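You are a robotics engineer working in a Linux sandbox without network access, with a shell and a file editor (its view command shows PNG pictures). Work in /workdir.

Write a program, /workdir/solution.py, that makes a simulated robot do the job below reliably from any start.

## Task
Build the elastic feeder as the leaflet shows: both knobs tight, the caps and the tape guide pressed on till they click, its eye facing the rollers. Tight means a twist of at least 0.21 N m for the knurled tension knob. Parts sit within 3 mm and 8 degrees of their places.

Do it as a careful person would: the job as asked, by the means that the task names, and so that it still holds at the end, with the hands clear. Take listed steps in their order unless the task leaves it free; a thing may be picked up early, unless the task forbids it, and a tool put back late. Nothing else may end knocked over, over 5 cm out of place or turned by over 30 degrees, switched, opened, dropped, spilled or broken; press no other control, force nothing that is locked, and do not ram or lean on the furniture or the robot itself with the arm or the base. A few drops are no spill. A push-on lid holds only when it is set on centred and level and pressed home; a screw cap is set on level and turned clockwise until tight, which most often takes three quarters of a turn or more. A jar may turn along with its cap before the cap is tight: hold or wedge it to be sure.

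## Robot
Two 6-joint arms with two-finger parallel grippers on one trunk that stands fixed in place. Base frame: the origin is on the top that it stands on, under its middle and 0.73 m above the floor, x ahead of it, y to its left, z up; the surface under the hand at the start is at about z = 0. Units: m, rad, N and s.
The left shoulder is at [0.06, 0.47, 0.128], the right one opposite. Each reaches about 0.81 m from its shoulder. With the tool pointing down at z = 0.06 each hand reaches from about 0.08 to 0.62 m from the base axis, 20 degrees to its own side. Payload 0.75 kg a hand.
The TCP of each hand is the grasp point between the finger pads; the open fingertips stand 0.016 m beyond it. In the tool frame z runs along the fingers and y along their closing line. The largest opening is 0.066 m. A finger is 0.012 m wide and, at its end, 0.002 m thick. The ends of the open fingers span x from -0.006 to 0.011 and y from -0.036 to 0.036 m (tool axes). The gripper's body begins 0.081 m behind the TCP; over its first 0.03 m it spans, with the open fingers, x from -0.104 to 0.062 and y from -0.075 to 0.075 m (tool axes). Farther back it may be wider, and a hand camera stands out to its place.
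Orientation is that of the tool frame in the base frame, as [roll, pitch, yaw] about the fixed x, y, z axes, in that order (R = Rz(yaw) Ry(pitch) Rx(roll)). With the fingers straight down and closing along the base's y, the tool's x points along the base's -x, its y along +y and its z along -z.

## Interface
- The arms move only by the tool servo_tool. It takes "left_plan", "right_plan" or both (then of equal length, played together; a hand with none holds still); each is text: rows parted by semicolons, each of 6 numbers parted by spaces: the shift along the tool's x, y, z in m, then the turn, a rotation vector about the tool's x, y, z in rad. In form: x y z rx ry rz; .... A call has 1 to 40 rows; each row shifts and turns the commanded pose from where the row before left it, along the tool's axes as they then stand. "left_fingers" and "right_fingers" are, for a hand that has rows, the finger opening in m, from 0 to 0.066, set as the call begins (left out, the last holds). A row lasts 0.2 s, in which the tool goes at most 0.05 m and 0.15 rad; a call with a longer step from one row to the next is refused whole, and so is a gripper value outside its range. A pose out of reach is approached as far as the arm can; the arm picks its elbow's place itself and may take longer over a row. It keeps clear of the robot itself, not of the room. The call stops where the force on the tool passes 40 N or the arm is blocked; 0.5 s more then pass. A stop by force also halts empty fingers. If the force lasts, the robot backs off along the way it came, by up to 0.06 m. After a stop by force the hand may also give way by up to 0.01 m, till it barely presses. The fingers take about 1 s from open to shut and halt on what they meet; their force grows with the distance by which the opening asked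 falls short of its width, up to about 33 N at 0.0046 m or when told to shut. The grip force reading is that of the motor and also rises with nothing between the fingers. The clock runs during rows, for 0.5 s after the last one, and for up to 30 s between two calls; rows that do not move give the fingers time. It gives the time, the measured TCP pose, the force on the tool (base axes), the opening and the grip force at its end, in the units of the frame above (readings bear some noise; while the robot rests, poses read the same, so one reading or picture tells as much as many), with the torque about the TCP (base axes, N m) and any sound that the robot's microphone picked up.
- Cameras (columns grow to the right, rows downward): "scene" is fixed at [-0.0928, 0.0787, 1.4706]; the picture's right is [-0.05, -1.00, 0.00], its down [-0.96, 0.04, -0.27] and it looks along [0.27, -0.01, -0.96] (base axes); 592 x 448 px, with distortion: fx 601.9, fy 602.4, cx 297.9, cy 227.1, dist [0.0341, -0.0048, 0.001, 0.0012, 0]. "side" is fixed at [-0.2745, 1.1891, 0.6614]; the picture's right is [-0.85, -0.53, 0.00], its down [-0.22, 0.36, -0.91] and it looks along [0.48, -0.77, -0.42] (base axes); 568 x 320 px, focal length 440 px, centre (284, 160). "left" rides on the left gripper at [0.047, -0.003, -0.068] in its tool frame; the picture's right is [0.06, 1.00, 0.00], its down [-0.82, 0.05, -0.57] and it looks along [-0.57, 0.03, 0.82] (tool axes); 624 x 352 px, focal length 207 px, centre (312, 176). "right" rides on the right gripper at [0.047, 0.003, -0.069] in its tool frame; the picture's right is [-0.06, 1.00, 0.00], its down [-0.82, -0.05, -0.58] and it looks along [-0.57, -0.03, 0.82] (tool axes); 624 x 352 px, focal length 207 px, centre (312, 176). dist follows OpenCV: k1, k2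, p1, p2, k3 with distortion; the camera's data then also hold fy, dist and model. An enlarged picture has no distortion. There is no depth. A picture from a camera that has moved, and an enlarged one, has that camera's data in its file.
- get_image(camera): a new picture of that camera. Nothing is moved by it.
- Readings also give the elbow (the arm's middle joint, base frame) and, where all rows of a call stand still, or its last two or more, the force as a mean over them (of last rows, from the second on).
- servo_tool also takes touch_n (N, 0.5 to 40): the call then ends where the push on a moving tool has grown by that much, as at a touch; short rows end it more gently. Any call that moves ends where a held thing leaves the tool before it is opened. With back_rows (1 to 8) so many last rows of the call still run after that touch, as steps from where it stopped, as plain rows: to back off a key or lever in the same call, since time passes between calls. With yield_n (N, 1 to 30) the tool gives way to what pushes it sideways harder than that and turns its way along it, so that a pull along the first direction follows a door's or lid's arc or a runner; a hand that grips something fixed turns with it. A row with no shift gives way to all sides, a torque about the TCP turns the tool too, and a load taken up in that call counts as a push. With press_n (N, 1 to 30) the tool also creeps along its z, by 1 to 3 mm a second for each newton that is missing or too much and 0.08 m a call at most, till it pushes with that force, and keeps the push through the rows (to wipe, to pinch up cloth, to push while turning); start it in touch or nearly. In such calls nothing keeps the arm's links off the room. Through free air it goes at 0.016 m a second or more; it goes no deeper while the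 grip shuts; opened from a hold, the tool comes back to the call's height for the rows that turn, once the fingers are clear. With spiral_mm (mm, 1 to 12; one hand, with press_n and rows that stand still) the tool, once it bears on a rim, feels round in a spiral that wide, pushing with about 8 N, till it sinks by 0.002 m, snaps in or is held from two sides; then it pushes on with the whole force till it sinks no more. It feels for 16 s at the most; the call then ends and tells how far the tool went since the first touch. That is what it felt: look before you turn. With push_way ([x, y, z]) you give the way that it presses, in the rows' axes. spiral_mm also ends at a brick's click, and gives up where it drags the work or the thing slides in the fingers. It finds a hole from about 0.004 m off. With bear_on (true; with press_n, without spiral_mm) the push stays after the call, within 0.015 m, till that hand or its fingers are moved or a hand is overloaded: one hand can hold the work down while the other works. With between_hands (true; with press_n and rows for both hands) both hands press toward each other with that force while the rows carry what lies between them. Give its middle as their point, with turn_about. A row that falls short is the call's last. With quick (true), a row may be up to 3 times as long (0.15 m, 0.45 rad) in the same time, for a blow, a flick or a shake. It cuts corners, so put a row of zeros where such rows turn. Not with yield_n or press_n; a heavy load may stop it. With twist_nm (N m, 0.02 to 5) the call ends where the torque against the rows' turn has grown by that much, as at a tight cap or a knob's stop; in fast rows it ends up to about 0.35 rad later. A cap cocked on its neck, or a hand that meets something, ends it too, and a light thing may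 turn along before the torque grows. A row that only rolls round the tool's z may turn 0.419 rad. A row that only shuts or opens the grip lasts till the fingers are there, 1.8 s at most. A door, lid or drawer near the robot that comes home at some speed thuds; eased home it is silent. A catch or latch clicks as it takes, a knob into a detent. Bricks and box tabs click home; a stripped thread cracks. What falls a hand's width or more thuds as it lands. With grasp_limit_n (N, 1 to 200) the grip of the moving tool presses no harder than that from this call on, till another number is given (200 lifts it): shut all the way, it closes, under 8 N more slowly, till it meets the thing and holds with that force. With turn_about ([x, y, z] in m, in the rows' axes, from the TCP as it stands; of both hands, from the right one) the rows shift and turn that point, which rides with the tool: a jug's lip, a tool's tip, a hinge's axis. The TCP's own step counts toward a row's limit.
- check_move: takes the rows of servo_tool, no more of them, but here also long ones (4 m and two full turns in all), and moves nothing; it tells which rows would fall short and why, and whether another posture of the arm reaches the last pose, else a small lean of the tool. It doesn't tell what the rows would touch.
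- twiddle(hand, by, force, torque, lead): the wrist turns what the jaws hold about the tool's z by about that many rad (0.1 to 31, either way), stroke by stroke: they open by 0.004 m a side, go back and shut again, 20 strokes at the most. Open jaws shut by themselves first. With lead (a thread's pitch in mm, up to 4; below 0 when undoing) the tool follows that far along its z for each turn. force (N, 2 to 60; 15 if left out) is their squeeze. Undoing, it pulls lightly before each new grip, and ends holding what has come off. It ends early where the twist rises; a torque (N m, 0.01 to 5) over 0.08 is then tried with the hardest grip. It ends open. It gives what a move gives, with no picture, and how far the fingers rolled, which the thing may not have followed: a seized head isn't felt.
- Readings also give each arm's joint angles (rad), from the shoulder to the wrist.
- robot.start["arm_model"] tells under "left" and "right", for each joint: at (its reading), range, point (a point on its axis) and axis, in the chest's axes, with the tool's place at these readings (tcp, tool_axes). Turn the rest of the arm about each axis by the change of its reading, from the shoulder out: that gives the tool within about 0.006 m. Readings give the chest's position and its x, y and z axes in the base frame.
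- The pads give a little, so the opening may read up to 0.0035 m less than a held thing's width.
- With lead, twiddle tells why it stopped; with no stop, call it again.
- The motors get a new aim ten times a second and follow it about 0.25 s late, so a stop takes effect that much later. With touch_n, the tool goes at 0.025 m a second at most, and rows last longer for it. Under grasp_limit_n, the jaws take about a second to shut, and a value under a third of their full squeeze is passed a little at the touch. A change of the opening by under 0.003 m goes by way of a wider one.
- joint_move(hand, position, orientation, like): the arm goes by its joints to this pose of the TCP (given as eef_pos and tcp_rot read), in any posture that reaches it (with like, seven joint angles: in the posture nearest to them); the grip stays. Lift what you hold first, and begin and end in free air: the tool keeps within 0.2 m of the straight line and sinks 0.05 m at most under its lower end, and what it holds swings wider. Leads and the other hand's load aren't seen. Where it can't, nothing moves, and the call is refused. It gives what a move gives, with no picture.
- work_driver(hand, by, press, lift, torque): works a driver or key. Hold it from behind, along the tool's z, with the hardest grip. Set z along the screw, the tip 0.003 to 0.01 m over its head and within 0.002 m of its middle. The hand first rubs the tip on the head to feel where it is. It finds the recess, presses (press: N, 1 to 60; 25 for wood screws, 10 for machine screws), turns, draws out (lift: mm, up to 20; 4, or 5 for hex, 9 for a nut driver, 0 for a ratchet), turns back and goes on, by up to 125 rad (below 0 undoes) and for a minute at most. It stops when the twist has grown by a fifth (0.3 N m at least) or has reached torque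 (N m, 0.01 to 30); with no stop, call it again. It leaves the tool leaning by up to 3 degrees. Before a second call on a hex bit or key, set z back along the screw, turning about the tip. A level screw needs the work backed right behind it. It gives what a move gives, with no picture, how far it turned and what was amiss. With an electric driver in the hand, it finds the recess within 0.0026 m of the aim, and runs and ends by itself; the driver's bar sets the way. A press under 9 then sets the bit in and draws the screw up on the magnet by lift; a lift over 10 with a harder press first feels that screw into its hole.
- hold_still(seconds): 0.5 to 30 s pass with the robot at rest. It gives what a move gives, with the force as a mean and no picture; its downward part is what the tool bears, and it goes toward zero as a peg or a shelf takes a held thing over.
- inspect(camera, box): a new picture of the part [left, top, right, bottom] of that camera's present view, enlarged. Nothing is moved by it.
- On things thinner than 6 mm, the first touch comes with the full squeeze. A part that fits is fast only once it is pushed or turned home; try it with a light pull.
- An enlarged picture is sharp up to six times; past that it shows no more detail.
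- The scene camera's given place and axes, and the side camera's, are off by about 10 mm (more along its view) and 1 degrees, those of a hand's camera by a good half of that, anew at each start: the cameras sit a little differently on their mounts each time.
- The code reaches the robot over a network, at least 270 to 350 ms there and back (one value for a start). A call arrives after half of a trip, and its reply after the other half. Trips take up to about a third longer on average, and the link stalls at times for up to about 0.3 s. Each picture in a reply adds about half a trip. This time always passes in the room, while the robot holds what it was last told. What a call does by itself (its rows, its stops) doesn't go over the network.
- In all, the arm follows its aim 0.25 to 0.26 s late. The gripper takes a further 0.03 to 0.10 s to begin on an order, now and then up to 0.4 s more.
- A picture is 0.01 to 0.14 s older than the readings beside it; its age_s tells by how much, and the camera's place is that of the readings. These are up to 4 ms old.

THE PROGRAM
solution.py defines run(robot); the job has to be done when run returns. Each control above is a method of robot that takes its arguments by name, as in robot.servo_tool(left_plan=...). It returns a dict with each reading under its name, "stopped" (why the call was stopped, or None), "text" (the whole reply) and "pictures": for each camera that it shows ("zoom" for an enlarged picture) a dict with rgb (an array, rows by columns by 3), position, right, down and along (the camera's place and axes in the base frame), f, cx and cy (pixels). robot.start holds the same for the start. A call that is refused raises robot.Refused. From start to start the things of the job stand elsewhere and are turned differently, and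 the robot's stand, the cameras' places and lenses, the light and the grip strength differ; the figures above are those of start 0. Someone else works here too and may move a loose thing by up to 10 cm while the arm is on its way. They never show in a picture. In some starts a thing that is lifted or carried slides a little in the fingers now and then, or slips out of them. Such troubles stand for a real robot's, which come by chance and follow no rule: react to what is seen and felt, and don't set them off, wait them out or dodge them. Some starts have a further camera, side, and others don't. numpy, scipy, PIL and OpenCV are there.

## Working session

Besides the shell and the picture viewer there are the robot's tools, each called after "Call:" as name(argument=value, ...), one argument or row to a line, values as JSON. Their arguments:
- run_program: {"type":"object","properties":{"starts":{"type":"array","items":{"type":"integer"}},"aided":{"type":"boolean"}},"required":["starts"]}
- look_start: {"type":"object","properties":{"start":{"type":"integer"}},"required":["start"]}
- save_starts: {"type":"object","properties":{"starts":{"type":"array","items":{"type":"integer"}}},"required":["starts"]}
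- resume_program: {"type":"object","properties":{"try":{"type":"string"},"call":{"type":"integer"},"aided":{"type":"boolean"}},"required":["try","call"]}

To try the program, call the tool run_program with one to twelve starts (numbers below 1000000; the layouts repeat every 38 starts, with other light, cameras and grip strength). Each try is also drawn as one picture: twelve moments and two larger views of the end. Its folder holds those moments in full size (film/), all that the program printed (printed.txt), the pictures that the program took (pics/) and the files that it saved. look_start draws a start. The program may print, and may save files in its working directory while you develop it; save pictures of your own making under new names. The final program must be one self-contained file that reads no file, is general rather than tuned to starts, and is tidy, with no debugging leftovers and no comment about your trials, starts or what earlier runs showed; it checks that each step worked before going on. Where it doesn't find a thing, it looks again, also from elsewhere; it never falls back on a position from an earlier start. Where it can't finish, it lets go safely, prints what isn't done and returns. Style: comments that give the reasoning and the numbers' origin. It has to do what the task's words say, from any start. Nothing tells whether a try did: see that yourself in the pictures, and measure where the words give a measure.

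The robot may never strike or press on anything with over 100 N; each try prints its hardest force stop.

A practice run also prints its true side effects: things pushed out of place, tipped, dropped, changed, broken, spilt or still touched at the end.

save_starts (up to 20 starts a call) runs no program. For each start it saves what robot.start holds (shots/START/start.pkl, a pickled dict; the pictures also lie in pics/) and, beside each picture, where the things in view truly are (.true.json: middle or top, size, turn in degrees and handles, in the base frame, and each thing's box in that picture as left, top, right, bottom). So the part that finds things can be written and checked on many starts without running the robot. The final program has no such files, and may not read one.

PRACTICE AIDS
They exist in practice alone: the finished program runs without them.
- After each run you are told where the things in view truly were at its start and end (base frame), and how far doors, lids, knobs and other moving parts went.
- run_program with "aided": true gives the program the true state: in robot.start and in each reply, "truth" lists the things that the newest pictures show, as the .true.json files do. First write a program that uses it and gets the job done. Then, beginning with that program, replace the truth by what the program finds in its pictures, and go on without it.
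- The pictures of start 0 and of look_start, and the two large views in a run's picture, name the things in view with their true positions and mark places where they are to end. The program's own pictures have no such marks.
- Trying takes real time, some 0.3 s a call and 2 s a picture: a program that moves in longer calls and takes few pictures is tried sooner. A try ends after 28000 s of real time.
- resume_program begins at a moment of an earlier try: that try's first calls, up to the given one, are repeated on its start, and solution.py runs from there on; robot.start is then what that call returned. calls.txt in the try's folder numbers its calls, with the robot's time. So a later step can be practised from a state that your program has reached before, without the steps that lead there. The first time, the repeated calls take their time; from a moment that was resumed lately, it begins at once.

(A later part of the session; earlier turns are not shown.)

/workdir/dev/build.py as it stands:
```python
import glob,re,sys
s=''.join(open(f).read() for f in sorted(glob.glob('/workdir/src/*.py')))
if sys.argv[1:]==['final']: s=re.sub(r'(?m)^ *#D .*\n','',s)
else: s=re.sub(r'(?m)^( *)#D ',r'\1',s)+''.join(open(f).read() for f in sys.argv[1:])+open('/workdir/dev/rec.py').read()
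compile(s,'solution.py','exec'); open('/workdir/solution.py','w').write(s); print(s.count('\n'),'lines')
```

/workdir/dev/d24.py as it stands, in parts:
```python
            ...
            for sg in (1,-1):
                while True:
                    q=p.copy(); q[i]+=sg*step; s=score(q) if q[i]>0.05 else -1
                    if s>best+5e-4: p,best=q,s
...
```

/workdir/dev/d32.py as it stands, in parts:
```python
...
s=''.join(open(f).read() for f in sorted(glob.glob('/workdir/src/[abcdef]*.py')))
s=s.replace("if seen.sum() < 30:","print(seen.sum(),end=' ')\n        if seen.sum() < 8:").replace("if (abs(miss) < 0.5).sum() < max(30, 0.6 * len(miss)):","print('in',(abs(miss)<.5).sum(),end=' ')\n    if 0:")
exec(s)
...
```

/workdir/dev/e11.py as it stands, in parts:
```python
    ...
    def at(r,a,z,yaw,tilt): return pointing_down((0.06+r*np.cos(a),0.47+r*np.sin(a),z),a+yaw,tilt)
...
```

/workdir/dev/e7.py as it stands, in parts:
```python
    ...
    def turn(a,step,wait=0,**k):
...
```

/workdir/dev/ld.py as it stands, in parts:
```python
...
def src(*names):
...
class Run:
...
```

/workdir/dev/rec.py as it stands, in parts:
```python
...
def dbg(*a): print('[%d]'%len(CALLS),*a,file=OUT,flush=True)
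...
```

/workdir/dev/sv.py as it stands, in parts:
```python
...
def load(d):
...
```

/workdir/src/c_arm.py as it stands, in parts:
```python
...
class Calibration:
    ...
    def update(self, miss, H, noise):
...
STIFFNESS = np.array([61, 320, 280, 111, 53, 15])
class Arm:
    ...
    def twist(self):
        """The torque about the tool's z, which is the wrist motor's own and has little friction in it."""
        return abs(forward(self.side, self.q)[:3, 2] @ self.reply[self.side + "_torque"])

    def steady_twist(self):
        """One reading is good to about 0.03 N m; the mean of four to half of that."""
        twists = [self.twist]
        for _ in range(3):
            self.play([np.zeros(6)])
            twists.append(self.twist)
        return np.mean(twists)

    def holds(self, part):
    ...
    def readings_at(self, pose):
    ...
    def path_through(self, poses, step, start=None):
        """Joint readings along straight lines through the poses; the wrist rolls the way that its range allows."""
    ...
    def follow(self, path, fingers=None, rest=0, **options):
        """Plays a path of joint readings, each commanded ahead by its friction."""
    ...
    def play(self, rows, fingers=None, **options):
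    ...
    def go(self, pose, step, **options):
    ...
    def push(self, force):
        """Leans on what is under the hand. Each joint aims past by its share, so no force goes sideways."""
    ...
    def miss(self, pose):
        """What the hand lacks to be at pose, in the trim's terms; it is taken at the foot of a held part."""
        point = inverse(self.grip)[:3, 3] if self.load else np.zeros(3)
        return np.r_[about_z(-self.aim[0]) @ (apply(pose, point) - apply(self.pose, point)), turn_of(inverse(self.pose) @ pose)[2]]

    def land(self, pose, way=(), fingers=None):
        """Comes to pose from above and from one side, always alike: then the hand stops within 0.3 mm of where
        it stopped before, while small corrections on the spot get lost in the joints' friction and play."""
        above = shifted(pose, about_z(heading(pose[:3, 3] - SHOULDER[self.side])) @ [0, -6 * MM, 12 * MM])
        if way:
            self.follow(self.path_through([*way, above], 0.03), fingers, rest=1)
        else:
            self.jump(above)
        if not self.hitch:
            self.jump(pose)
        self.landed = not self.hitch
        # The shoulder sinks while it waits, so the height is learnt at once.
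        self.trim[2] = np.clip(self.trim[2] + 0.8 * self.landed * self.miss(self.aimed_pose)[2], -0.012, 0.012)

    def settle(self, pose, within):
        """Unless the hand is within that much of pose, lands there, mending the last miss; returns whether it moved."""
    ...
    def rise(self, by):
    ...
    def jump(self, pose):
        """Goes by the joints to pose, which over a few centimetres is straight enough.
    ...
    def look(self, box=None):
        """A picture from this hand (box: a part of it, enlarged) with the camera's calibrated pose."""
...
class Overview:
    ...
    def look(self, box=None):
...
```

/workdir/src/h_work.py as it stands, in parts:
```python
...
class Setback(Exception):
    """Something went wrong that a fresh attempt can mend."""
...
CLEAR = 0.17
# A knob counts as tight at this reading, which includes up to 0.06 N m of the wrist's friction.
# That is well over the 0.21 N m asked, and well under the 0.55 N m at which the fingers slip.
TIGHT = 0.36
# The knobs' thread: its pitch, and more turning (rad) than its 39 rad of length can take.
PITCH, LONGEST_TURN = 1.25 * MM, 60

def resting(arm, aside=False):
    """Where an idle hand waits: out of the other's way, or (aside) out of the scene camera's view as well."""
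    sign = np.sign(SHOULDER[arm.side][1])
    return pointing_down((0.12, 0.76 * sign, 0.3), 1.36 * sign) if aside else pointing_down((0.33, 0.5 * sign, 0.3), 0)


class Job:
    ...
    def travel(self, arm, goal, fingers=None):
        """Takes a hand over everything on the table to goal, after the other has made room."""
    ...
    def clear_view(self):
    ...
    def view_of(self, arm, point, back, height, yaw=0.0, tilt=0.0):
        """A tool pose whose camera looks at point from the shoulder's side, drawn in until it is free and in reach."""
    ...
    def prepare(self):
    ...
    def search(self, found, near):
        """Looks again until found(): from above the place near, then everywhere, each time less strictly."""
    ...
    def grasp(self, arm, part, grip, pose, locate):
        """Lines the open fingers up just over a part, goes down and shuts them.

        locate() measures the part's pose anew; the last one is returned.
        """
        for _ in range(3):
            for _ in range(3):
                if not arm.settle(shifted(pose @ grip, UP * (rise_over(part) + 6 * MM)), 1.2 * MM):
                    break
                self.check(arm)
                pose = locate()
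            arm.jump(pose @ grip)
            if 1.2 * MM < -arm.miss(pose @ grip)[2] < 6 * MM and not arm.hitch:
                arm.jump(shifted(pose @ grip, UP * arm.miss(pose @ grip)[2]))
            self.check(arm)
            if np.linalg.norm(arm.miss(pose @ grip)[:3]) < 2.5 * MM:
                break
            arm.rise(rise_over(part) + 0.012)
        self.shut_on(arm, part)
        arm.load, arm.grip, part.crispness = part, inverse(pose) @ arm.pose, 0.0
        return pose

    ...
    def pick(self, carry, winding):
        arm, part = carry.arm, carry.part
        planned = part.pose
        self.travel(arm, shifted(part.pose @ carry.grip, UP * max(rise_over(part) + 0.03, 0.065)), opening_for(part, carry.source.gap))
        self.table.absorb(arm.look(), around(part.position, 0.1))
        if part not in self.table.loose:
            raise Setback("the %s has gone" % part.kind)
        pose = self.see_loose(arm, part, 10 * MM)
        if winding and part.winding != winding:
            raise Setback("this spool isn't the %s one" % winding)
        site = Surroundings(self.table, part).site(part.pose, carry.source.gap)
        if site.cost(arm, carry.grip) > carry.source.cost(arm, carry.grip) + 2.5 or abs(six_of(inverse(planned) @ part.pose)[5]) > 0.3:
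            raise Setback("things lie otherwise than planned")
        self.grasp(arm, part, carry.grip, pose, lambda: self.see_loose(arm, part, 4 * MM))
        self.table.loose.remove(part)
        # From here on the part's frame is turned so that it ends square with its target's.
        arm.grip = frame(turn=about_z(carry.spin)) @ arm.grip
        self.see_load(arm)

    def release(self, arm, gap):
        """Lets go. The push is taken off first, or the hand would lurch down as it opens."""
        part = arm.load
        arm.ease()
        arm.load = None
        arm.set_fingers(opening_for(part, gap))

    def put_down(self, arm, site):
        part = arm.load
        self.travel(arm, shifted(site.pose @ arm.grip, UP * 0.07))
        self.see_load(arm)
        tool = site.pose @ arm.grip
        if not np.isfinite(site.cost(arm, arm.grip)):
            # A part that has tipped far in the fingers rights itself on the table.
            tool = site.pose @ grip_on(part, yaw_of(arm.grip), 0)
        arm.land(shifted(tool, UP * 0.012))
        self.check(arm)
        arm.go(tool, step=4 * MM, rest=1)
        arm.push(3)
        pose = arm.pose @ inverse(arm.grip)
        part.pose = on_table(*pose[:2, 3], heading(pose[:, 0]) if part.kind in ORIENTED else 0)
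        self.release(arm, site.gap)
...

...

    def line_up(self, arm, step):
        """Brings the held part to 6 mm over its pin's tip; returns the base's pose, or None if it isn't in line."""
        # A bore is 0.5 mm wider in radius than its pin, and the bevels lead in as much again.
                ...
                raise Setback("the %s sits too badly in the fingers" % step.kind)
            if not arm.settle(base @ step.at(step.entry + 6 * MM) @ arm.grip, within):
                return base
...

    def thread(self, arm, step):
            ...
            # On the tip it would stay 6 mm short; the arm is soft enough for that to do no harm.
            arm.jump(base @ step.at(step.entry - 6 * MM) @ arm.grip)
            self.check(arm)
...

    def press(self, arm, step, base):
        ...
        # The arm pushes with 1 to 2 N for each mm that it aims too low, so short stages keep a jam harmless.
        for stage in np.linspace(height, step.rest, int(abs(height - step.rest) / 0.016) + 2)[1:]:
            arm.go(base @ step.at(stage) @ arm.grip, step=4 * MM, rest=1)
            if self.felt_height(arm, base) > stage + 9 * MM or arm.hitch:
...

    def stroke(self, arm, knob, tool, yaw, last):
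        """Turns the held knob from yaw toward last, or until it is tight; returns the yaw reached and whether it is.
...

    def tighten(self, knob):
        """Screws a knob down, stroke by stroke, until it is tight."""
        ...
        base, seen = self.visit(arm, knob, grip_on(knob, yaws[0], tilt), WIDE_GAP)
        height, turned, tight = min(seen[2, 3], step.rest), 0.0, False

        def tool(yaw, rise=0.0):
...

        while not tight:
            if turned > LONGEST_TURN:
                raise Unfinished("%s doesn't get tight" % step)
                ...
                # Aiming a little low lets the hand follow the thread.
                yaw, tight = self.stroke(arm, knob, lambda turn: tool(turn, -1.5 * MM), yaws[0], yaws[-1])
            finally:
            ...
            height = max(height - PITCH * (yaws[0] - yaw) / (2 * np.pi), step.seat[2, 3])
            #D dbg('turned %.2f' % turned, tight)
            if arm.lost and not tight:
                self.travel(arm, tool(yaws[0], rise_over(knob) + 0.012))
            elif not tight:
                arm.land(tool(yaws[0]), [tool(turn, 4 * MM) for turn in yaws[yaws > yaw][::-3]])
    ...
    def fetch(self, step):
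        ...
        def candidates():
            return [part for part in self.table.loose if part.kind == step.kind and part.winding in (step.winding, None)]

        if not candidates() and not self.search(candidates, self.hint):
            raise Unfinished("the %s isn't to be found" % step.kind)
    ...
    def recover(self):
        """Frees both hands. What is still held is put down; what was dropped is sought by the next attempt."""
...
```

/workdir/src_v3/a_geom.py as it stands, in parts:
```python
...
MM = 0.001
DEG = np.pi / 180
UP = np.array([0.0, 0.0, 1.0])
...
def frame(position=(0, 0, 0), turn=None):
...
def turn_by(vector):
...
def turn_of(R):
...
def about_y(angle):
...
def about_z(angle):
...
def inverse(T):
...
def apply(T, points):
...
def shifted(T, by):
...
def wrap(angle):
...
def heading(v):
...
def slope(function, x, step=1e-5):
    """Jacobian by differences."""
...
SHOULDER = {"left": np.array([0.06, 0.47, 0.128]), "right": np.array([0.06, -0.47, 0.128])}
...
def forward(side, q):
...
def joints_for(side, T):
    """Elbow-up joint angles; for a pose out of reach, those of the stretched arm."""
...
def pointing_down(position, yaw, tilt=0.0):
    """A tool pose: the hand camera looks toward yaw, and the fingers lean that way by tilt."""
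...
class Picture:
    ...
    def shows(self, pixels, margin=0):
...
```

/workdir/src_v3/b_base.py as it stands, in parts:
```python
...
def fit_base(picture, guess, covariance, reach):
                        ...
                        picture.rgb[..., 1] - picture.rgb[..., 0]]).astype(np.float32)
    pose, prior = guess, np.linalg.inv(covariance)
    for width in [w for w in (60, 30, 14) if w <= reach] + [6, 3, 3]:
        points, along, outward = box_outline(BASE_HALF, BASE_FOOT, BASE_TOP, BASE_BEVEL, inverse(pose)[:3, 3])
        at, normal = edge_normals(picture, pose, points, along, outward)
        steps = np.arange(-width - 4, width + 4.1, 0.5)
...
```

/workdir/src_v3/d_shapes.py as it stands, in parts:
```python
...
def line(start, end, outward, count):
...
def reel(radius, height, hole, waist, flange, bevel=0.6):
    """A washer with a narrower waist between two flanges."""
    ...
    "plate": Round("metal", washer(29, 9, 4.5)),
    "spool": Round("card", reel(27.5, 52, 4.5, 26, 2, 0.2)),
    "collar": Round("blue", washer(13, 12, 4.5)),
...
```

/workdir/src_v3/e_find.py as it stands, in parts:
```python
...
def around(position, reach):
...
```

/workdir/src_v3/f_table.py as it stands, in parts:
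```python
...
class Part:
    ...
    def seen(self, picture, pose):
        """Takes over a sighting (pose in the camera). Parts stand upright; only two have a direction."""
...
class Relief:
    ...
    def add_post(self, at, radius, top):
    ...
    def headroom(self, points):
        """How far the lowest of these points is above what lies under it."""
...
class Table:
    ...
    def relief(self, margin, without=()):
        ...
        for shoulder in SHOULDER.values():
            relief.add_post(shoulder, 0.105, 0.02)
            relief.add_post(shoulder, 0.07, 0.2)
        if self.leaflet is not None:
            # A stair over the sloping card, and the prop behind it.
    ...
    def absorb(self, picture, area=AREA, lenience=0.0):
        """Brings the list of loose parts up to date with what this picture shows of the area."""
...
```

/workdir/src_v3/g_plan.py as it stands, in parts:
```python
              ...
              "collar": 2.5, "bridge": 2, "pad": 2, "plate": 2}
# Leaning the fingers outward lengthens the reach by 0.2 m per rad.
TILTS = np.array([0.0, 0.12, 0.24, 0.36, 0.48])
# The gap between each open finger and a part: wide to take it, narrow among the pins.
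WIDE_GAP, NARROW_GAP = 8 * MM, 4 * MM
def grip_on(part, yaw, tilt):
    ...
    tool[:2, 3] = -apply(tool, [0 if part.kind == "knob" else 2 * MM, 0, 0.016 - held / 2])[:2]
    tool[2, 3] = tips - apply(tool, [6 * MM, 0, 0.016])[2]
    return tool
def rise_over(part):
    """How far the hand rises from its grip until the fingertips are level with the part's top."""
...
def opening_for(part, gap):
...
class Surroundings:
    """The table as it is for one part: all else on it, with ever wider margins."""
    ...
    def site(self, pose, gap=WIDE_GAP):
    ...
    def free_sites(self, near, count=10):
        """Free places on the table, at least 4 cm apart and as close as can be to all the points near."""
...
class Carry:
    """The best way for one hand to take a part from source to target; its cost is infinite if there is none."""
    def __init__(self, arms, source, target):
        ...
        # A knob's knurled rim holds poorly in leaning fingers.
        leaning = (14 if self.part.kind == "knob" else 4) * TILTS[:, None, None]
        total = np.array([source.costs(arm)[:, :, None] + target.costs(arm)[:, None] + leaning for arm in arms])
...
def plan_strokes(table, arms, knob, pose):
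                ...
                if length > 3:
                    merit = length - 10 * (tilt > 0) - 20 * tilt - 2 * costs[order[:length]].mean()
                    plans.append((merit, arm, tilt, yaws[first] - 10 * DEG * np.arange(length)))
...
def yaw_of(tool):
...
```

```bash
cd /workdir/dev && sed -i "/^G=src('a','f')/d" d33.py && python d33.py
```

```text
0.02 -0.48 120*( 90,104)  141*(109,104)  165*(114,107)  185*(111,107)  206*(108, 74)  245*( 90, 99)
0.02 -0.24 127*( 78, 94)  151*(102, 94)  173*(105,106)  175*(101,102)  184*( 93, 89)  181*( 49,138)
0.02  0.00 138*( 73, 80)  164*(102, 80)  180*( 98,100)  175*(101,100)  175*( 93,100)  157*( 41,170)
0.02  0.36 203*(108,144)  182*( 78,144)  199*(104, 82)  177*(103,104)  157*( 96,107)  138*( 67,136)
0.04 -0.48 127*( 97,124)  144*(112,124)  162*(111,127)  173*( 99,127)  190*( 94, 94)  233*( 80,119)
0.04 -0.24 126*( 77,114)  148*(100,114)  169*(101,126)  173*( 99,122)  184*( 93,109)  166*( 41,158)
0.04  0.00 136*( 71,100)  163*(101,100)  178*( 96,120)  173*( 99,120)  173*( 91,120)  153*( 38,190)
0.04  0.36 156*( 62,164)  180*( 76,164)  186*( 91,102)  172*( 98,124)  157*( 96,127)  137*( 66,156)
0.08 -0.48 128*( 98,164)  146*(114,164)  155*(105,167)  162*( 88,167)  158*( 63,134)  148*( 32,178)
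0.08 -0.24 127*( 78,154)  144*( 96,154)  157*( 90,166)  160*( 86,162)  155*( 64,149)  136*( 39,198)
0.08  0.00 125*( 60,141)  145*( 84,141)  159*( 78,160)  158*( 84,160)  150*( 68,160)  133*( 43,165)
0.08  0.36 129*( 46,113)  150*( 70,142)  162*( 67,142)  157*( 83,164)  148*( 87,167)  130*( 59,196)
0.12 -0.48   0*(  7,191)    0*(  7,191)  101*( 57,167)   98*( 35,196)  105*( 16,181)  116*( 31,174)
0.12 -0.24   0*( 15,198)    0*( 15,198)   99*( 46,164)  103*( 32,198)    0*( 15,198)    0*( 15,198)
0.12  0.00   0*( 34,180)    0*( 34,180)   96*( 35,160)   99*( 41,180)   95*( 33,180)    0*( 34,180)
0.12  0.36   0*( 16,199)  105*( 31,182)  112*( 20,182)  102*( 32,199)   96*( 49,165)    0*( 16,199)
0.17 -0.48   0*( 34,192)    0*( 34,192)    0*( 34,192)    0*( 34,192)    0*( 34,192)   93*( 43,195)
0.17 -0.24   0*( 34,180)    0*( 34,180)    0*( 34,180)    0*( 34,180)    0*( 34,180)    0*( 34,180)
0.17  0.00   0*( 34,154)    0*( 34,154)    0*( 34,154)    0*( 34,154)    0*( 34,154)    0*( 34,154)
0.17  0.36   0*( 34,180)    0*( 34,180)    0*( 34,180)    0*( 34,180)    0*( 34,180)    0*( 34,180)
{'', 'the arm would meet the'}
```

```bash
cd /workdir/runs && for f in 013* 014* 017* 020*; do grep -H -n -B3 "slipped out" $f/dbg.txt | cut -c1-170; done; grep -h -c "" 020_start9/calls.txt; grep -h thud -r */dbg.txt | cut -c1-150 | head
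```

```text
014_start0/dbg.txt-1092-[916]   . r 9 [ 192. -336.   39.] err [ 4.7 -0.7  1.9] F [1. 0. 2.] w 0.0  
014_start0/dbg.txt-1093-[917]   . r 2 [ 192. -336.   39.] err [ 4.6 -0.6  1.8] F [ 1. -0. -0.] w 0.0 stopped in row 1 (right hand): the held thing left the tool; the comm
014_start0/dbg.txt-1094-[918]   . r 6 [ 196. -334.   29.] err [8.3 0.8 5.2] F [0. 0. 2.] w 0.0  
014_start0/dbg.txt:1095:[918] SETBACK the knob slipped out
014_start17/dbg.txt-704-[595]   . l 5 [227. 470.  17.] err [ 0.2 -0.4 -0.7] F [ 1. -1.  7.] w 56.2  
014_start17/dbg.txt-705-[596] load plate [ 2.3  0.8 16.5] moved [0.  0.1 0.7] [-0.2 -0.4 -0. ] 0.83
014_start17/dbg.txt-706-[597]   . l 35 [244. 457.  92.] err [-64.3 460.1 -46.5] F [ 3. -1. -1.] w 0.0 stopped in row 8 (left hand): the held thing left the tool; the comm
014_start17/dbg.txt:707:[597] SETBACK the plate slipped out
017_start0/dbg.txt-749-[573]   . l 5 [171.  72.  19.] err [ 1.5  0.4 -0.4] F [-0. -0.  6.] w 28.7 t [-2.  0. -1.  1.]  
017_start0/dbg.txt-750-[574] load knob [ 0.2  0.4 18.6] moved [-1.3  1.5  0. ] [-0.3 -0.  -0. ] 0.5
017_start0/dbg.txt-751-[575]   . l 17 [278. 107. 117.] err [-50.8 -28.5 -24.5] F [ 1. -2.  0.] w 0.2 t [-2.  0. -1.  1.] stopped in row 11 (left hand): the held thing lef
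017_start0/dbg.txt:752:[575] SETBACK the knob slipped out
017_start17/dbg.txt-189-[150]   . r 5 [ 368. -476.   16.] err [ 1.3  0.4 -1.9] F [ 1. -0.  5.] w 20.7 t [-0. -0. -0.  2.]  
017_start17/dbg.txt-190-[151] load bridge [ 2.  -0.5 16.2] moved [-0.9 -0.2 -0.1] [ 0.   0.  -0.5] 0.84
017_start17/dbg.txt-191-[152]   . r 29 [ 397. -382.   78.] err [  88.3 -299.9  -16.2] F [ 3.  1. -0.] w 0.1 t [-0. -0. -0.  2.] stopped in row 11 (right hand): the held t
017_start17/dbg.txt:192:[152] SETBACK the bridge slipped out
--
017_start17/dbg.txt-1108-[865]   . r 5 [ 465. -435.   19.] err [ 1.7  0.9 -0.8] F [-0. -1.  3.] w 28.9 t [ 0. -1.  2. -1.]  
017_start17/dbg.txt-1109-[866] load knob [ 4.1 -0.4 19.3] moved [-0.2 -0.1 -0.6] [-0.5 -0.6  0. ] 0.57
017_start17/dbg.txt-1110-[867]   . r 36 [ 483. -339.   85.] err [ 186.1 -415.1  -57.6] F [4. 0. 1.] w 0.0 t [ 0. -1.  2. -1.] stopped in row 11 (right hand): the held thi
017_start17/dbg.txt:1111:[867] SETBACK the knob slipped out
020_start8/dbg.txt-509-[428]   . l 5 [435. 317.  18.] err [ 1.4  0.6 -1.2] F [ 1. -0.  8.] w 56.7 t [ 1.  1. -2. -0.]  
020_start8/dbg.txt-510-[429] load plate [ 1.3  0.7 17.1] moved [-1.1  1.6 -0.4] [ 0.2 -0.2  0. ] 0.8
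020_start8/dbg.txt-511-[430]   . l 21 [381. 268.  92.] err [147.3 215.1 -59.3] F [0. 0. 1.] w 0.0 t [ 1.  1. -2. -0.] stopped in row 9 (left hand): the held thing left th
020_start8/dbg.txt:512:[430] SETBACK the plate slipped out
2124
[976]   . r 5 [295.  71. 144.] err [-0.  -1.3 20.6] F [-3. -7. -2.] w 37.2  thud
[773]   . r 5 [176. 145. 130.] err [-2.   0.1 -1.1] F [ 1.  4. -0.] w 37.7  thud
```

```bash
cd /workdir && cp -r src src_v4 && python - <<'E'
import re
def sub(f,a,b,n=1):
    s=open(f).read(); assert s.count(a)>=1,(f,a); assert n!=1 or s.count(a)==1,(f,a,s.count(a)); open(f,'w').write(s.replace(a,b))
B,C,D,F,Gp,H=['src/%s.py'%x for x in ('b_base','c_arm','d_shapes','f_table','g_plan','h_work')]
# base fit with few edges
sub(B,"    pose, prior = guess, np.linalg.inv(covariance)\n","    pose, prior = guess, np.linalg.inv(covariance)\n    # Over the end pin as little as 3 cm of edge shows. That will do where the guess is close already.\n    fewest = 10 if reach <= 14 else 30\n")
sub(B,"if seen.sum() < 30:","if seen.sum() < fewest:")
sub(B,"max(30, 0.6 * len(miss))","max(fewest, 0.6 * len(miss))")
sub(D,"reel(27.5, 52, 4.5, 26, 2, 0.2)","reel(28, 51.2, 4.5, 26.5, 1.5, 0.2)")
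# twist
sub(C,'''        """The torque about the tool's z, which is the wrist motor's own and has little friction in it."""
        return abs(forward(self.side, self.q)[:3, 2] @ self.reply[self.side + "_torque"])

    def steady_twist(self):
        """One reading is good to about 0.03 N m; the mean of four to half of that."""
        twists = [self.twist]
        for _ in range(3):
            self.play([np.zeros(6)])
            twists.append(self.twist)
        return np.mean(twists)
''','''        """The torque against a clockwise turn. It is the wrist motor's own, so it has little friction in it."""
        return -forward(self.side, self.q)[:3, 2] @ self.reply[self.side + "_torque"]

    @property
    def tip(self):
        """The point that matters, in the tool frame: the foot of a held part, else the TCP."""
        return inverse(self.grip)[:3, 3] if self.load else np.zeros(3)

    @property
    def give(self):
        """How far the joints' softness lets the tip shift sideways for each newton that pushes it up."""
        levers = slope(lambda q: apply(forward(self.side, q), self.tip), self.q)
        return levers / STIFFNESS @ levers[2] * [1, 1, 0]
''')
sub(C,'''        """What the hand lacks to be at pose, in the trim's terms; it is taken at the foot of a held part."""
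        point = inverse(self.grip)[:3, 3] if self.load else np.zeros(3)
        return np.r_[about_z(-self.aim[0]) @ (apply(pose, point) - apply(self.pose, point)), turn_of(inverse(self.pose) @ pose)[2]]
''','''        """What the tip lacks to be where pose has it, in the trim's terms."""
        shift = apply(pose, self.tip) - apply(self.pose, self.tip)
        return np.r_[about_z(-self.aim[0]) @ shift, turn_of(inverse(self.pose) @ pose)[2]]

    def lower(self, pose):
        """A pose under the present one, leant about the tip by up to 2 degrees if that keeps the shoulder from turning back.

        A stretched arm sinks by its elbow while its shoulder lifts, and a lifting shoulder gives way to any push.
        """
        pivot = frame(apply(pose, self.tip), about_z(self.aim[0]))

        def leant(angle):
            return pivot @ frame(turn=about_y(angle)) @ inverse(pivot) @ pose

        shoulder = self.readings_at(pose)[1]
        if shoulder >= self.aim[1]:
            return pose
        return leant(np.clip(0.01 * (self.aim[1] - shoulder) / (self.readings_at(leant(0.01))[1] - shoulder), -2 * DEG, 2 * DEG))
''')
sub(C,'''        above = shifted(pose, about_z(heading(pose[:3, 3] - SHOULDER[self.side])) @ [0, -6 * MM, 12 * MM])
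''','''        above = joints_for(self.side, shifted(pose, about_z(heading(pose[:3, 3] - SHOULDER[self.side])) @ [0, -6 * MM, 12 * MM]))
        # The shoulder has to come from above even where the elbow alone would do.
        above[1] = min(above[1], joints_for(self.side, pose)[1] - 0.01)
        above = forward(self.side, above)
''')
sub(F,'''            relief.add_post(shoulder, 0.105, 0.02)
            relief.add_post(shoulder, 0.07, 0.2)
''','''            # The robot keeps its hands 0.1 m from a shoulder's axis.
            relief.add_post(shoulder, 0.1, 0.17)
''')
sub(Gp,'''# Leaning the fingers outward lengthens the reach by 0.2 m per rad.
TILTS = np.array([0.0, 0.12, 0.24, 0.36, 0.48])''','''# Leaning the fingers outward lengthens the reach by 0.2 m per rad; leaning them back keeps the hand off the shoulder.
TILTS = np.array([0.0, 0.12, 0.24, 0.36, 0.48, -0.26, -0.52])''')
sub(Gp,"tips - apply(tool, [6 * MM, 0, 0.016])[2]","tips - apply(tool, [[-3 * MM, 0, 0.016], [6 * MM, 0, 0.016]])[:, 2].min()")
sub(Gp,"* TILTS[:, None, None]","* abs(TILTS)[:, None, None]")
sub(Gp,"merit = length - 10 * (tilt > 0) - 20 * tilt - 2","merit = length - 10 * (tilt != 0) - 20 * abs(tilt) - 2")
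# work
sub(H,'''# A knob counts as tight at this reading, which includes up to 0.06 N m of the wrist's friction.
# That is well over the 0.21 N m asked, and well under the 0.55 N m at which the fingers slip.
TIGHT = 0.36
''','')
sub(H,'''def resting(arm''','''def is_tight(twists):
    """Whether these readings of a knob's twist, each good to 0.03 N m, show more than the 0.21 N m asked.

    Up to 0.06 N m of a reading is the wrist's friction. The aim is 0.35 N m, but weak fingers begin to slip there.
    """
    return len(twists) >= 3 and np.mean(sorted(twists)[-3:]) > (0.35 if len(twists) < 10 else 0.3)


def resting(arm''')
sub(H,'''            arm.jump(pose @ grip)
            if 1.2 * MM < -arm.miss(pose @ grip)[2] < 6 * MM and not arm.hitch:
                arm.jump(shifted(pose @ grip, UP * arm.miss(pose @ grip)[2]))''','''            arm.jump(arm.lower(pose @ grip))
            if 1.2 * MM < -arm.miss(pose @ grip)[2] < 6 * MM and not arm.hitch:
                arm.jump(arm.lower(shifted(arm.aimed_pose, UP * arm.miss(pose @ grip)[2])))''')
sub(H,'''        if winding and part.winding != winding:''','''        if part.winding != winding:''')
sub(H,'''        part = arm.load
        self.travel(arm, shifted(site.pose @ arm.grip, UP * 0.07))
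''','''        part, place = arm.load, site.pose[:3, 3]
        # Something may have been moved there. The view is from the side, since the load hides what is under it.
        view = self.view_of(arm, place, 0.12, 0.2, yaw=np.copysign(1.3, arm.aim[5]))
        if view is not None:
            self.travel(arm, view)
            self.table.absorb(arm.look(), around(place, 0.03))
            if self.table.relief(8 * MM, [part]).headroom(apply(site.pose, part.shape.foot)) < 0:
                raise Setback("the place for the %s is taken" % part.kind)
        self.travel(arm, shifted(site.pose @ arm.grip, UP * 0.07))
''')
sub(H,'''        arm.go(tool, step=4 * MM, rest=1)
        arm.push(3)
        pose = arm.pose @ inverse(arm.grip)
''','''        arm.go(arm.lower(tool), step=4 * MM, rest=1)
        arm.push(3)
        pose = arm.pose @ inverse(arm.grip)
        if (arm.pose - tool)[2, 3] > 6 * MM:
            raise Setback("the %s didn't get down to the table" % part.kind)
''')
sub(H,'''    def line_up(self, arm, step):
        """Brings the held part to 6 mm over its pin's tip; returns the base's pose, or None if it isn't in line."""''','''    def line_up(self, arm, step, aside):
        """Brings the held part to 6 mm over its pin's tip, and aside; returns the base's pose, or None if it isn't in line."""''')
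sub(H,"if not arm.settle(base @ step.at(step.entry + 6 * MM) @ arm.grip, within):","if not arm.settle(shifted(base @ step.at(step.entry + 6 * MM) @ arm.grip, aside), within):")
sub(H,'''        for _ in range(3):
            base = self.line_up(arm, step)
''','''        for push in (1.2, 2.4, -0.4):
            # A push on a bevel makes the arm give way sideways, so the aim lies against that by a newton or two.
            # While it sinks, the hand also creeps on by 0.2 mm the way that the waist last turned.
            aside = -push * arm.give - about_z(arm.aim[0])[:, 1] * 0.2 * MM
            base = self.line_up(arm, step, aside)
''')
sub(H,"arm.jump(base @ step.at(step.entry - 6 * MM) @ arm.grip)","arm.jump(arm.lower(shifted(base @ step.at(step.entry - 6 * MM) @ arm.grip, aside)))")
sub(H,'''        for stage in np.linspace(height, step.rest, int(abs(height - step.rest) / 0.016) + 2)[1:]:
            arm.go(base @ step.at(stage) @ arm.grip, step=4 * MM, rest=1)''','''        for stage in np.linspace(height, min(height, step.rest), int(abs(height - step.rest) / 0.016) + 2)[1:]:
            arm.go(arm.lower(base @ step.at(stage) @ arm.grip), step=4 * MM, rest=1)''')
s=open(H).read()
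a=s.index("    def stroke(self"); b=s.index("    def tighten(self")
s=s[:a]+'''    def stroke(self, arm, knob, tool, yaw, last, twists):
        """Turns the held knob from yaw toward last, or until it is tight; returns the yaw reached.

        tool(yaw) is the hand's pose. Twists that are felt are added to the list.
        """
        single_steps, most = 2, len(twists) + 12
        while yaw > last + 0.09 and not is_tight(twists) and len(twists) < most:
            # The twist grows by 0.7 N m per rad and fades at rest, so once it is felt it is read after every 0.08 rad.
            path = [arm.readings_at(tool(turn)) for turn in np.arange(yaw, last, -0.08)[1:36]]
            if single_steps:
                arm.follow(path[:1])
            else:
                arm.follow(path, twist_nm=0.14)
            yaw += wrap(yaw_of(arm.aimed_pose) - yaw_of(tool(yaw)))
            #D dbg('stroke', 'yaw %.2f' % yaw, 'twist %.3f' % arm.twist)
            if not arm.holds(knob):
                raise Setback("the fingers slid off the knob")
            if arm.twist > 0.13:
                twists.append(arm.twist)
            single_steps = 3 if arm.hitch or arm.twist > 0.13 else max(single_steps - 1, 0)
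        return yaw

'''+s[b:]
open(H,'w').write(s)
sub(H,"height, turned, tight = min(seen[2, 3], step.rest), 0.0, False","height, turned, twists = min(seen[2, 3], step.rest), 0.0, []")
sub(H,'''        while not tight:
            if turned > LONGEST_TURN:''','''        while not is_tight(twists):
            if turned > LONGEST_TURN or len(twists) > 60:''')
sub(H,"yaw, tight = self.stroke(arm, knob, lambda turn: tool(turn, -1.5 * MM), yaws[0], yaws[-1])","yaw = self.stroke(arm, knob, lambda turn: tool(turn, -1.5 * MM), yaws[0], yaws[-1], twists)")
sub(H,'''            #D dbg('turned %.2f' % turned, tight)
            if arm.lost and not tight:
                self.travel(arm, tool(yaws[0], rise_over(knob) + 0.012))
            elif not tight:''','''            #D dbg('turned %.2f' % turned, is_tight(twists), np.round(twists, 2))
            if is_tight(twists):
                break
            if arm.lost:
                self.travel(arm, tool(yaws[0], rise_over(knob) + 0.012))
            else:''')
sub(H,"        while not is_tight(twists):\n            if turned","        while True:\n            if turned")
sub(H,'''            return [part for part in self.table.loose if part.kind == step.kind and part.winding in (step.winding, None)]

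        if not candidates() and not self.search(candidates, self.hint):''','''            return [part for part in self.table.loose if part.kind == step.kind and part.winding == step.winding]

        # A spool that was only seen from above, where its flange hides the winding, is looked at first.
        hints = [part.position for part in self.table.loose if step.winding and part.kind == step.kind and not part.winding]
        if not candidates() and not self.search(candidates, (hints + [self.hint])[0]):''')
E
python dev/build.py && python dev/undef.py; grep -n "twist" src/c_arm.py
```

```text
2119 lines
undefined set()
attrs ['CDLL', 'all', 'any', 'append', 'as_euler', 'as_matrix', 'as_rotvec', 'astype', 'copy', 'default_rng', 'dump', 'findall', 'format_exc', 'from_euler', 'from_matrix', 'from_rotvec', 'get', 'get_image', 'inspect', 'inv', 'items', 'join', 'joint_move', 'mallopt', 'max', 'mean', 'min', 'norm', 'pop', 'process_time', 'reduce', 'remove', 'reshape', 'round', 'servo_tool', 'solve', 'sort', 'sum', 'svd', 'time', 'tolist', 'transpose', 'values']
unused []
148:    def twist(self):
```

```bash
cd /workdir/dev && cat > d34.py <<'E'
from ld import *
G=src('a','b','c'); globals().update(G)
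for d in ('020_start5','020_start6'):
    r=Run(d); o=[]
    for m in r.keep['moves']:
        n,s,aim,q=m[:4]; c=r.calls[n-1]
        t=-forward(s,q)[:3,2]@c[2][s+'_torque']
        if abs(t)>0.2 and n>800: o.append((n,round(t,2)))
    print(d,o[:25])
E
python d34.py; cd ..; grep -n "copysign\|aim\[5\]" src/h_work.py; python - <<'E'
import sys; sys.path.insert(0,'/workdir/dev')
from ld import *
G=src('a'); globals().update(G)
for s in ('left','right'):
  print(joints_for(s,pointing_down(SHOULDER[s]+[.4,0,.05],1.3)).round(2))
E
```

```text
020_start5 [(946, np.float64(0.21)), (950, np.float64(0.26)), (954, np.float64(0.33)), (955, np.float64(0.26)), (973, np.float64(-0.29)), (974, np.float64(0.3)), (978, np.float64(0.35)), (979, np.float64(0.28)), (980, np.float64(0.26)), (982, np.float64(0.36)), (983, np.float64(0.32)), (984, np.float64(0.23)), (986, np.float64(0.43)), (987, np.float64(0.33)), (988, np.float64(0.25)), (989, np.float64(0.23)), (990, np.float64(0.51)), (991, np.float64(0.35)), (992, np.float64(0.35)), (993, np.float64(0.28)), (1143, np.float64(0.24)), (1147, np.float64(0.26)), (1148, np.float64(0.21)), (1151, np.float64(0.32)), (1152, np.float64(0.23))]
020_start6 [(833, np.float64(-0.25)), (834, np.float64(0.27)), (838, np.float64(0.27)), (839, np.float64(0.2)), (842, np.float64(0.32)), (843, np.float64(0.27)), (846, np.float64(0.28)), (847, np.float64(0.23)), (867, np.float64(0.28)), (868, np.float64(0.26)), (869, np.float64(0.24)), (871, np.float64(0.31)), (872, np.float64(0.24)), (873, np.float64(0.24)), (875, np.float64(0.31)), (876, np.float64(0.25)), (878, np.float64(0.22)), (905, np.float64(0.34)), (906, np.float64(0.29)), (907, np.float64(0.22)), (909, np.float64(0.29)), (910, np.float64(0.25)), (935, np.float64(0.22)), (939, np.float64(0.25)),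 (940, np.float64(0.24))]
320:        view = self.view_of(arm, place, 0.12, 0.2, yaw=np.copysign(1.3, arm.aim[5]))
[ 0.    0.14  1.56  0.    1.44 -1.3 ]
[ 0.    0.14  1.56  0.    1.44 -1.3 ]
```

```bash
cd /workdir && sed -i 's/yaw=np.copysign(1.3, arm.aim\[5\])/yaw=np.copysign(1.3, -arm.aim[5])/' src/h_work.py && cat > dev/e12.py <<'E'

def run(robot):
    job=Job(robot); KEEP['job']=job; job.prepare(); R=[]; KEEP['R']=R; rnd=np.random.default_rng(int(robot.start['left_eef_pos'][0]*1e5))
    order=[p for k in ('cap','guide','small roller','large roller','knob','spool','collar','bridge') for p in job.table.loose if p.kind==k]
    for part in order:
      for rep in range(3):
        try:
            if part not in job.table.loose: break
            sur=Surroundings(job.table,part); src=sur.site(part.pose); carry=Carry(job.arms,src,src); arm=carry.arm
            if not np.isfinite(carry.cost): break
            carry.spin=0; job.pick(carry,part.winding)
            site=sur.free_sites([part.position],1)[0]; t=rnd.choice([0,2,5])*DEG; a=rnd.uniform(0,6.3)
            goal=frame(site.pose[:3,3]+UP*0.067,turn_by([t*np.cos(a),t*np.sin(a),0])@part.pose[:3,:3])@arm.grip
            job.travel(arm,goal); arm.load=None
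            arm.follow(arm.path_through([shifted(goal,[0,0,0.02])],0.01),opening_for(part,WIDE_GAP),rest=6)
            heard=arm.reply.get('heard'); arm.rise(0.06); rep_=robot.get_image(camera=arm.side)
            tr=sorted(rep_['truth']['things'] if isinstance(rep_['truth'],dict) else rep_['truth'],key=lambda t:np.linalg.norm(np.array(t['centre'][:2])-site.pose[:2,3]))
            tr=[x for x in tr if part.kind.split()[-1] in x['name']]
            dbg('DROP',part.kind,round(t/DEG),heard,tr and (tr[0]['name'],'tilt',tr[0]['tilt'],'z',tr[0]['centre'][2],'moved',round(1e3*np.linalg.norm(np.array(tr[0]['centre'][:2])-site.pose[:2,3]))))
            if tr:
                part.pose=frame((*tr[0]['centre'][:2],0),part.pose[:3,:3]); job.table.loose.append(part)
            if not tr or tr[0]['tilt']>10: break
        except Setback as s:
            dbg('SETBACK',s); job.recover()
    job.clear_view()
E
python dev/build.py dev/e12.py
```

```text
2144 lines
```

Call:
run_program(
  starts=[11,4],
  aided=true,
)

```text
start 11: the program ran to its end; ended at 746 s after 423 calls; force stops 0; side effects: none; picture: runs/022_start11/film.png
truly, at the start (base frame, m): feeder base middle [0.275, -0.06, 0.052], turned -90.0 degrees; brake pad middle [0.397, 0.036, 0.004], turned -81.0 degrees; spool plate middle [0.383, 0.241, 0.005], turned 14.0 degrees; black elastic spool middle [0.076, 0.334, 0.026], turned -11.0 degrees; spool collar middle [0.379, -0.115, 0.006], turned -132.0 degrees; brake pad middle [0.117, 0.208, 0.004], turned -6.0 degrees; spool plate middle [0.377, 0.139, 0.005], turned 24.0 degrees; white elastic spool middle [0.237, 0.153, 0.026], turned 80.0 degrees; spool collar middle [0.179, 0.332, 0.006], turned -75.0 degrees; small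 roller middle [0.322, -0.424, 0.015], turned -33.0 degrees; large roller middle [0.619, -0.361, 0.015], turned 115.0 degrees; small roller middle [0.198, -0.326, 0.015], turned -84.0 degrees; roller bridge middle [0.468, -0.322, 0.005], turned 63.0 degrees; knurled tension knob middle [0.378, -0.179, 0.008], turned -177.0 degrees; knurled tension knob middle [0.408, -0.25, 0.008], turned 25.0 degrees; pin cap middle [0.129, -0.126, 0.009], turned 75.0 degrees
truly, at the end (base frame, m): feeder base middle [0.275, -0.06, 0.052], turned -90.0 degrees; brake pad middle [0.397, 0.036, 0.004], turned -81.0 degrees; spool plate middle [0.383, 0.241, 0.005], turned 14.0 degrees; black elastic spool middle [0.208, 0.248, 0.026], turned -9.0 degrees; spool collar middle [0.409, -0.124, 0.006], turned -153.0 degrees; brake pad middle [0.117, 0.208, 0.004], turned -6.0 degrees; spool plate middle [0.377, 0.139, 0.005], turned 24.0 degrees; white elastic spool middle [0.238, 0.148, 0.026], turned 85.0 degrees; spool collar middle [0.333, 0.31, 0.006], turned -101.0 degrees; small roller middle [0.429, -0.454, 0.012], turned -93.0 degrees; large roller middle [0.546, -0.41, 0.016], turned -107.0 degrees; small roller middle [0.206, -0.216, 0.015], turned 129.0 degrees; roller bridge middle [0.4, -0.263, 0.005], turned 45.0 degrees; knurled tension knob middle [0.463, -0.211, 0.015], turned -93.0 degrees; knurled tension knob middle [0.399, -0.21, 0.008], turned 24.0 degrees; pin cap middle [0.129, -0.126, 0.009], turned 75.0 degrees

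start 4: the program ran to its end; ended at 840 s after 502 calls; force stops 0; side effects: none; picture: runs/022_start4/film.png
truly, at the start (base frame, m): feeder base middle [0.201, 0.061, 0.052], turned -71.0 degrees; brake pad middle [0.346, 0.181, 0.004], turned -156.0 degrees; spool plate middle [0.486, 0.459, 0.005], turned 56.0 degrees; black elastic spool middle [0.369, 0.343, 0.026], turned -41.0 degrees; spool collar middle [0.271, 0.381, 0.006], turned 68.0 degrees; brake pad middle [0.403, 0.223, 0.004], turned 70.0 degrees; spool plate middle [0.497, 0.348, 0.005], turned 110.0 degrees; white elastic spool middle [0.271, 0.566, 0.026], turned 42.0 degrees; spool collar middle [0.456, 0.089, 0.006], turned -126.0 degrees; small roller middle [0.468, 0.156, 0.015], turned 79.0 degrees; large roller middle [0.363, -0.072, 0.015], turned 83.0 degrees; small roller middle [0.344, 0.087, 0.015], turned -16.0 degrees; roller bridge middle [0.343, -0.286, 0.005], turned -168.0 degrees; knurled tension knob middle [0.462, -0.144, 0.008], turned -82.0 degrees; knurled tension knob middle [0.231, -0.169, 0.008], turned 17.0 degrees; pin cap middle [0.395, 0.115, 0.009], turned 94.0 degrees
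truly, at the end (base frame, m): feeder base middle [0.201, 0.061, 0.052], turned -71.0 degrees; brake pad middle [0.346, 0.181, 0.004], turned -156.0 degrees; spool plate middle [0.486, 0.459, 0.005], turned 56.0 degrees; black elastic spool middle [0.359, 0.35, 0.026], turned -41.0 degrees; spool collar middle [0.333, 0.288, 0.006], turned 21.0 degrees; brake pad middle [0.403, 0.223, 0.004], turned 70.0 degrees; spool plate middle [0.497, 0.348, 0.005], turned 110.0 degrees; white elastic spool middle [0.313, 0.506, 0.026], turned 41.0 degrees; spool collar middle [0.45, 0.106, 0.013], turned -144.0 degrees; small roller middle [0.473, 0.163, 0.012], turned 165.0 degrees; large roller middle [0.315, -0.086, 0.016], turned 98.0 degrees; small roller middle [0.294, 0.147, 0.012], turned 44.0 degrees; roller bridge middle [0.343, -0.287, 0.005], turned -171.0 degrees; knurled tension knob middle [0.441, -0.131, 0.008], turned -165.0 degrees; knurled tension knob middle [0.147, -0.149, 0.008], turned 12.0 degrees; pin cap middle [0.36, 0.057, 0.008], turned -25.0 degrees
```

```bash
cd /workdir/runs && grep -hE "DROP|SETBACK|REFUS|Trace|real" 022_start11/dbg.txt 022_start4/dbg.txt | cut -c1-150; ls -t 022_start4/pics | head -3; python - <<'E'
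import pickle
L=pickle.load(open('/workdir/runs/022_start4/log.pkl','rb'))
t=L['calls'][-1][2]['truth']; t=t['things'] if isinstance(t,dict) else t
for x in t: print(x['name'],x['centre'],x['tilt'],x['yaw'],x['size'])
E
```

```text
[73] DROP cap 2 None ('pin cap', 'tilt', 0, 'z', 0.009, 'moved', 77)
[88] DROP guide 0 None []
[103] DROP small roller 5 None ('small roller', 'tilt', 0, 'z', 0.015, 'moved', 12)
[118] DROP small roller 0 None ('small roller', 'tilt', 180, 'z', 0.015, 'moved', 72)
[133] DROP small roller 5 None ('small roller', 'tilt', 90, 'z', 0.012, 'moved', 112)
[148] DROP large roller 5 None ('large roller', 'tilt', 0, 'z', 0.015, 'moved', 16)
[163] DROP large roller 0 None ('large roller', 'tilt', 90, 'z', 0.016, 'moved', 24)
[178] DROP knob 2 None ('knurled tension knob', 'tilt', 0, 'z', 0.008, 'moved', 7)
[193] DROP knob 2 None ('knurled tension knob', 'tilt', 180, 'z', 0.008, 'moved', 31)
[208] DROP knob 2 None ('knurled tension knob', 'tilt', 0, 'z', 0.008, 'moved', 10)
[223] DROP knob 2 None ('knurled tension knob', 'tilt', 180, 'z', 0.008, 'moved', 53)
[243] DROP spool 2 None ('black elastic spool', 'tilt', 0, 'z', 0.026, 'moved', 9)
[261] DROP spool 0 None ('black elastic spool', 'tilt', 0, 'z', 0.026, 'moved', 8)
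[279] DROP spool 0 None ('black elastic spool', 'tilt', 0, 'z', 0.026, 'moved', 8)
[294] DROP spool 2 None ('white elastic spool', 'tilt', 0, 'z', 0.026, 'moved', 6)
[309] DROP spool 5 None ('white elastic spool', 'tilt', 0, 'z', 0.026, 'moved', 11)
[324] DROP spool 2 None ('white elastic spool', 'tilt', 0, 'z', 0.026, 'moved', 8)
[339] DROP collar 5 None ('spool collar', 'tilt', 180, 'z', 0.006, 'moved', 63)
[356] DROP collar 0 None ('spool collar', 'tilt', 0, 'z', 0.006, 'moved', 14)
[371] DROP collar 0 None ('spool collar', 'tilt', 0, 'z', 0.006, 'moved', 11)
[386] DROP collar 2 None ('spool collar', 'tilt', 0, 'z', 0.006, 'moved', 10)
[401] DROP bridge 2 None ('roller bridge', 'tilt', 0, 'z', 0.005, 'moved', 12)
[406] SETBACK things lie otherwise than planned
[415] SETBACK the bridge isn't where it was seen
[423] real 520 cpu 61
[62] SETBACK the cap isn't where it was seen
[81] DROP cap 5 None ('pin cap', 'tilt', 0, 'z', 0.009, 'moved', 3)
[96] DROP cap 0 None ('pin cap', 'tilt', 90, 'z', 0.008, 'moved', 75)
[111] DROP guide 5 None []
[126] DROP small roller 2 None ('small roller', 'tilt', 90, 'z', 0.012, 'moved', 4)
[144] DROP small roller 5 None ('small roller', 'tilt', 90, 'z', 0.012, 'moved', 52)
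[161] DROP large roller 5 None ('large roller', 'tilt', 0, 'z', 0.015, 'moved', 5)
[176] DROP large roller 5 None ('large roller', 'tilt', 0, 'z', 0.015, 'moved', 11)
[191] DROP large roller 0 None ('large roller', 'tilt', 90, 'z', 0.016, 'moved', 35)
[206] DROP knob 2 None ('knurled tension knob', 'tilt', 0, 'z', 0.008, 'moved', 4)
[221] DROP knob 2 None ('knurled tension knob', 'tilt', 0, 'z', 0.008, 'moved', 3)
[236] DROP knob 0 None ('knurled tension knob', 'tilt', 0, 'z', 0.008, 'moved', 86)
[251] DROP knob 2 None ('knurled tension knob', 'tilt', 0, 'z', 0.008, 'moved', 3)
[266] DROP knob 5 None ('knurled tension knob', 'tilt', 0, 'z', 0.008, 'moved', 4)
[281] DROP knob 0 None ('knurled tension knob', 'tilt', 180, 'z', 0.008, 'moved', 27)
[298] DROP spool 2 None ('black elastic spool', 'tilt', 0, 'z', 0.026, 'moved', 7)
[313] DROP spool 2 None ('black elastic spool', 'tilt', 0, 'z', 0.026, 'moved', 4)
[328] DROP spool 2 None ('black elastic spool', 'tilt', 0, 'z', 0.026, 'moved', 10)
[343] DROP spool 0 None ('white elastic spool', 'tilt', 0, 'z', 0.026, 'moved', 3)
[358] DROP spool 0 None ('white elastic spool', 'tilt', 0, 'z', 0.026, 'moved', 4)
[373] DROP spool 5 None ('white elastic spool', 'tilt', 0, 'z', 0.026, 'moved', 9)
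[391] DROP collar 0 None ('spool collar', 'tilt', 0, 'z', 0.006, 'moved', 3)
[409] DROP collar 0 None ('spool collar', 'tilt', 90, 'z', 0.013, 'moved', 19)
[427] DROP collar 0 None ('spool collar', 'tilt', 0, 'z', 0.006, 'moved', 6)
[445] DROP collar 2 None ('spool collar', 'tilt', 180, 'z', 0.006, 'moved', 68)
[465] DROP bridge 0 None ('roller bridge', 'tilt', 0, 'z', 0.005, 'moved', 6)
[480] DROP bridge 0 None ('roller bridge', 'tilt', 0, 'z', 0.005, 'moved', 8)
[495] DROP bridge 5 None ('roller bridge', 'tilt', 0, 'z', 0.005, 'moved', 4)
[502] real 577 cpu 66
000_left.json
000_left.png
000_right.json
feeder base [0.201, 0.061, 0.052] 0 -71.0 [0.28, 0.13, 0.104]
brake pad [0.346, 0.181, 0.004] 0 -156.0 [0.032, 0.032, 0.008]
spool plate [0.486, 0.459, 0.005] 0 56.0 [0.058, 0.058, 0.009]
black elastic spool [0.359, 0.35, 0.026] 0 -41.0 [0.055, 0.055, 0.052]
spool collar [0.333, 0.288, 0.006] 180 21.0 [0.026, 0.026, 0.012]
brake pad [0.403, 0.223, 0.004] 0 70.0 [0.032, 0.032, 0.008]
spool plate [0.497, 0.348, 0.005] 0 110.0 [0.058, 0.058, 0.009]
white elastic spool [0.313, 0.506, 0.026] 0 41.0 [0.055, 0.055, 0.052]
spool collar [0.45, 0.106, 0.013] 90 -144.0 [0.026, 0.026, 0.012]
small roller [0.473, 0.163, 0.012] 90 165.0 [0.024, 0.024, 0.03]
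large roller [0.315, -0.086, 0.016] 90 98.0 [0.032, 0.032, 0.03]
small roller [0.294, 0.147, 0.012] 90 44.0 [0.024, 0.024, 0.03]
roller bridge [0.343, -0.287, 0.005] 0 -171.0 [0.022, 0.112, 0.009]
knurled tension knob [0.441, -0.131, 0.008] 180 -165.0 [0.03, 0.03, 0.015]
knurled tension knob [0.147, -0.149, 0.008] 0 12.0 [0.03, 0.03, 0.015]
pin cap [0.36, 0.057, 0.008] 90 -25.0 [0.016, 0.016, 0.017]
```

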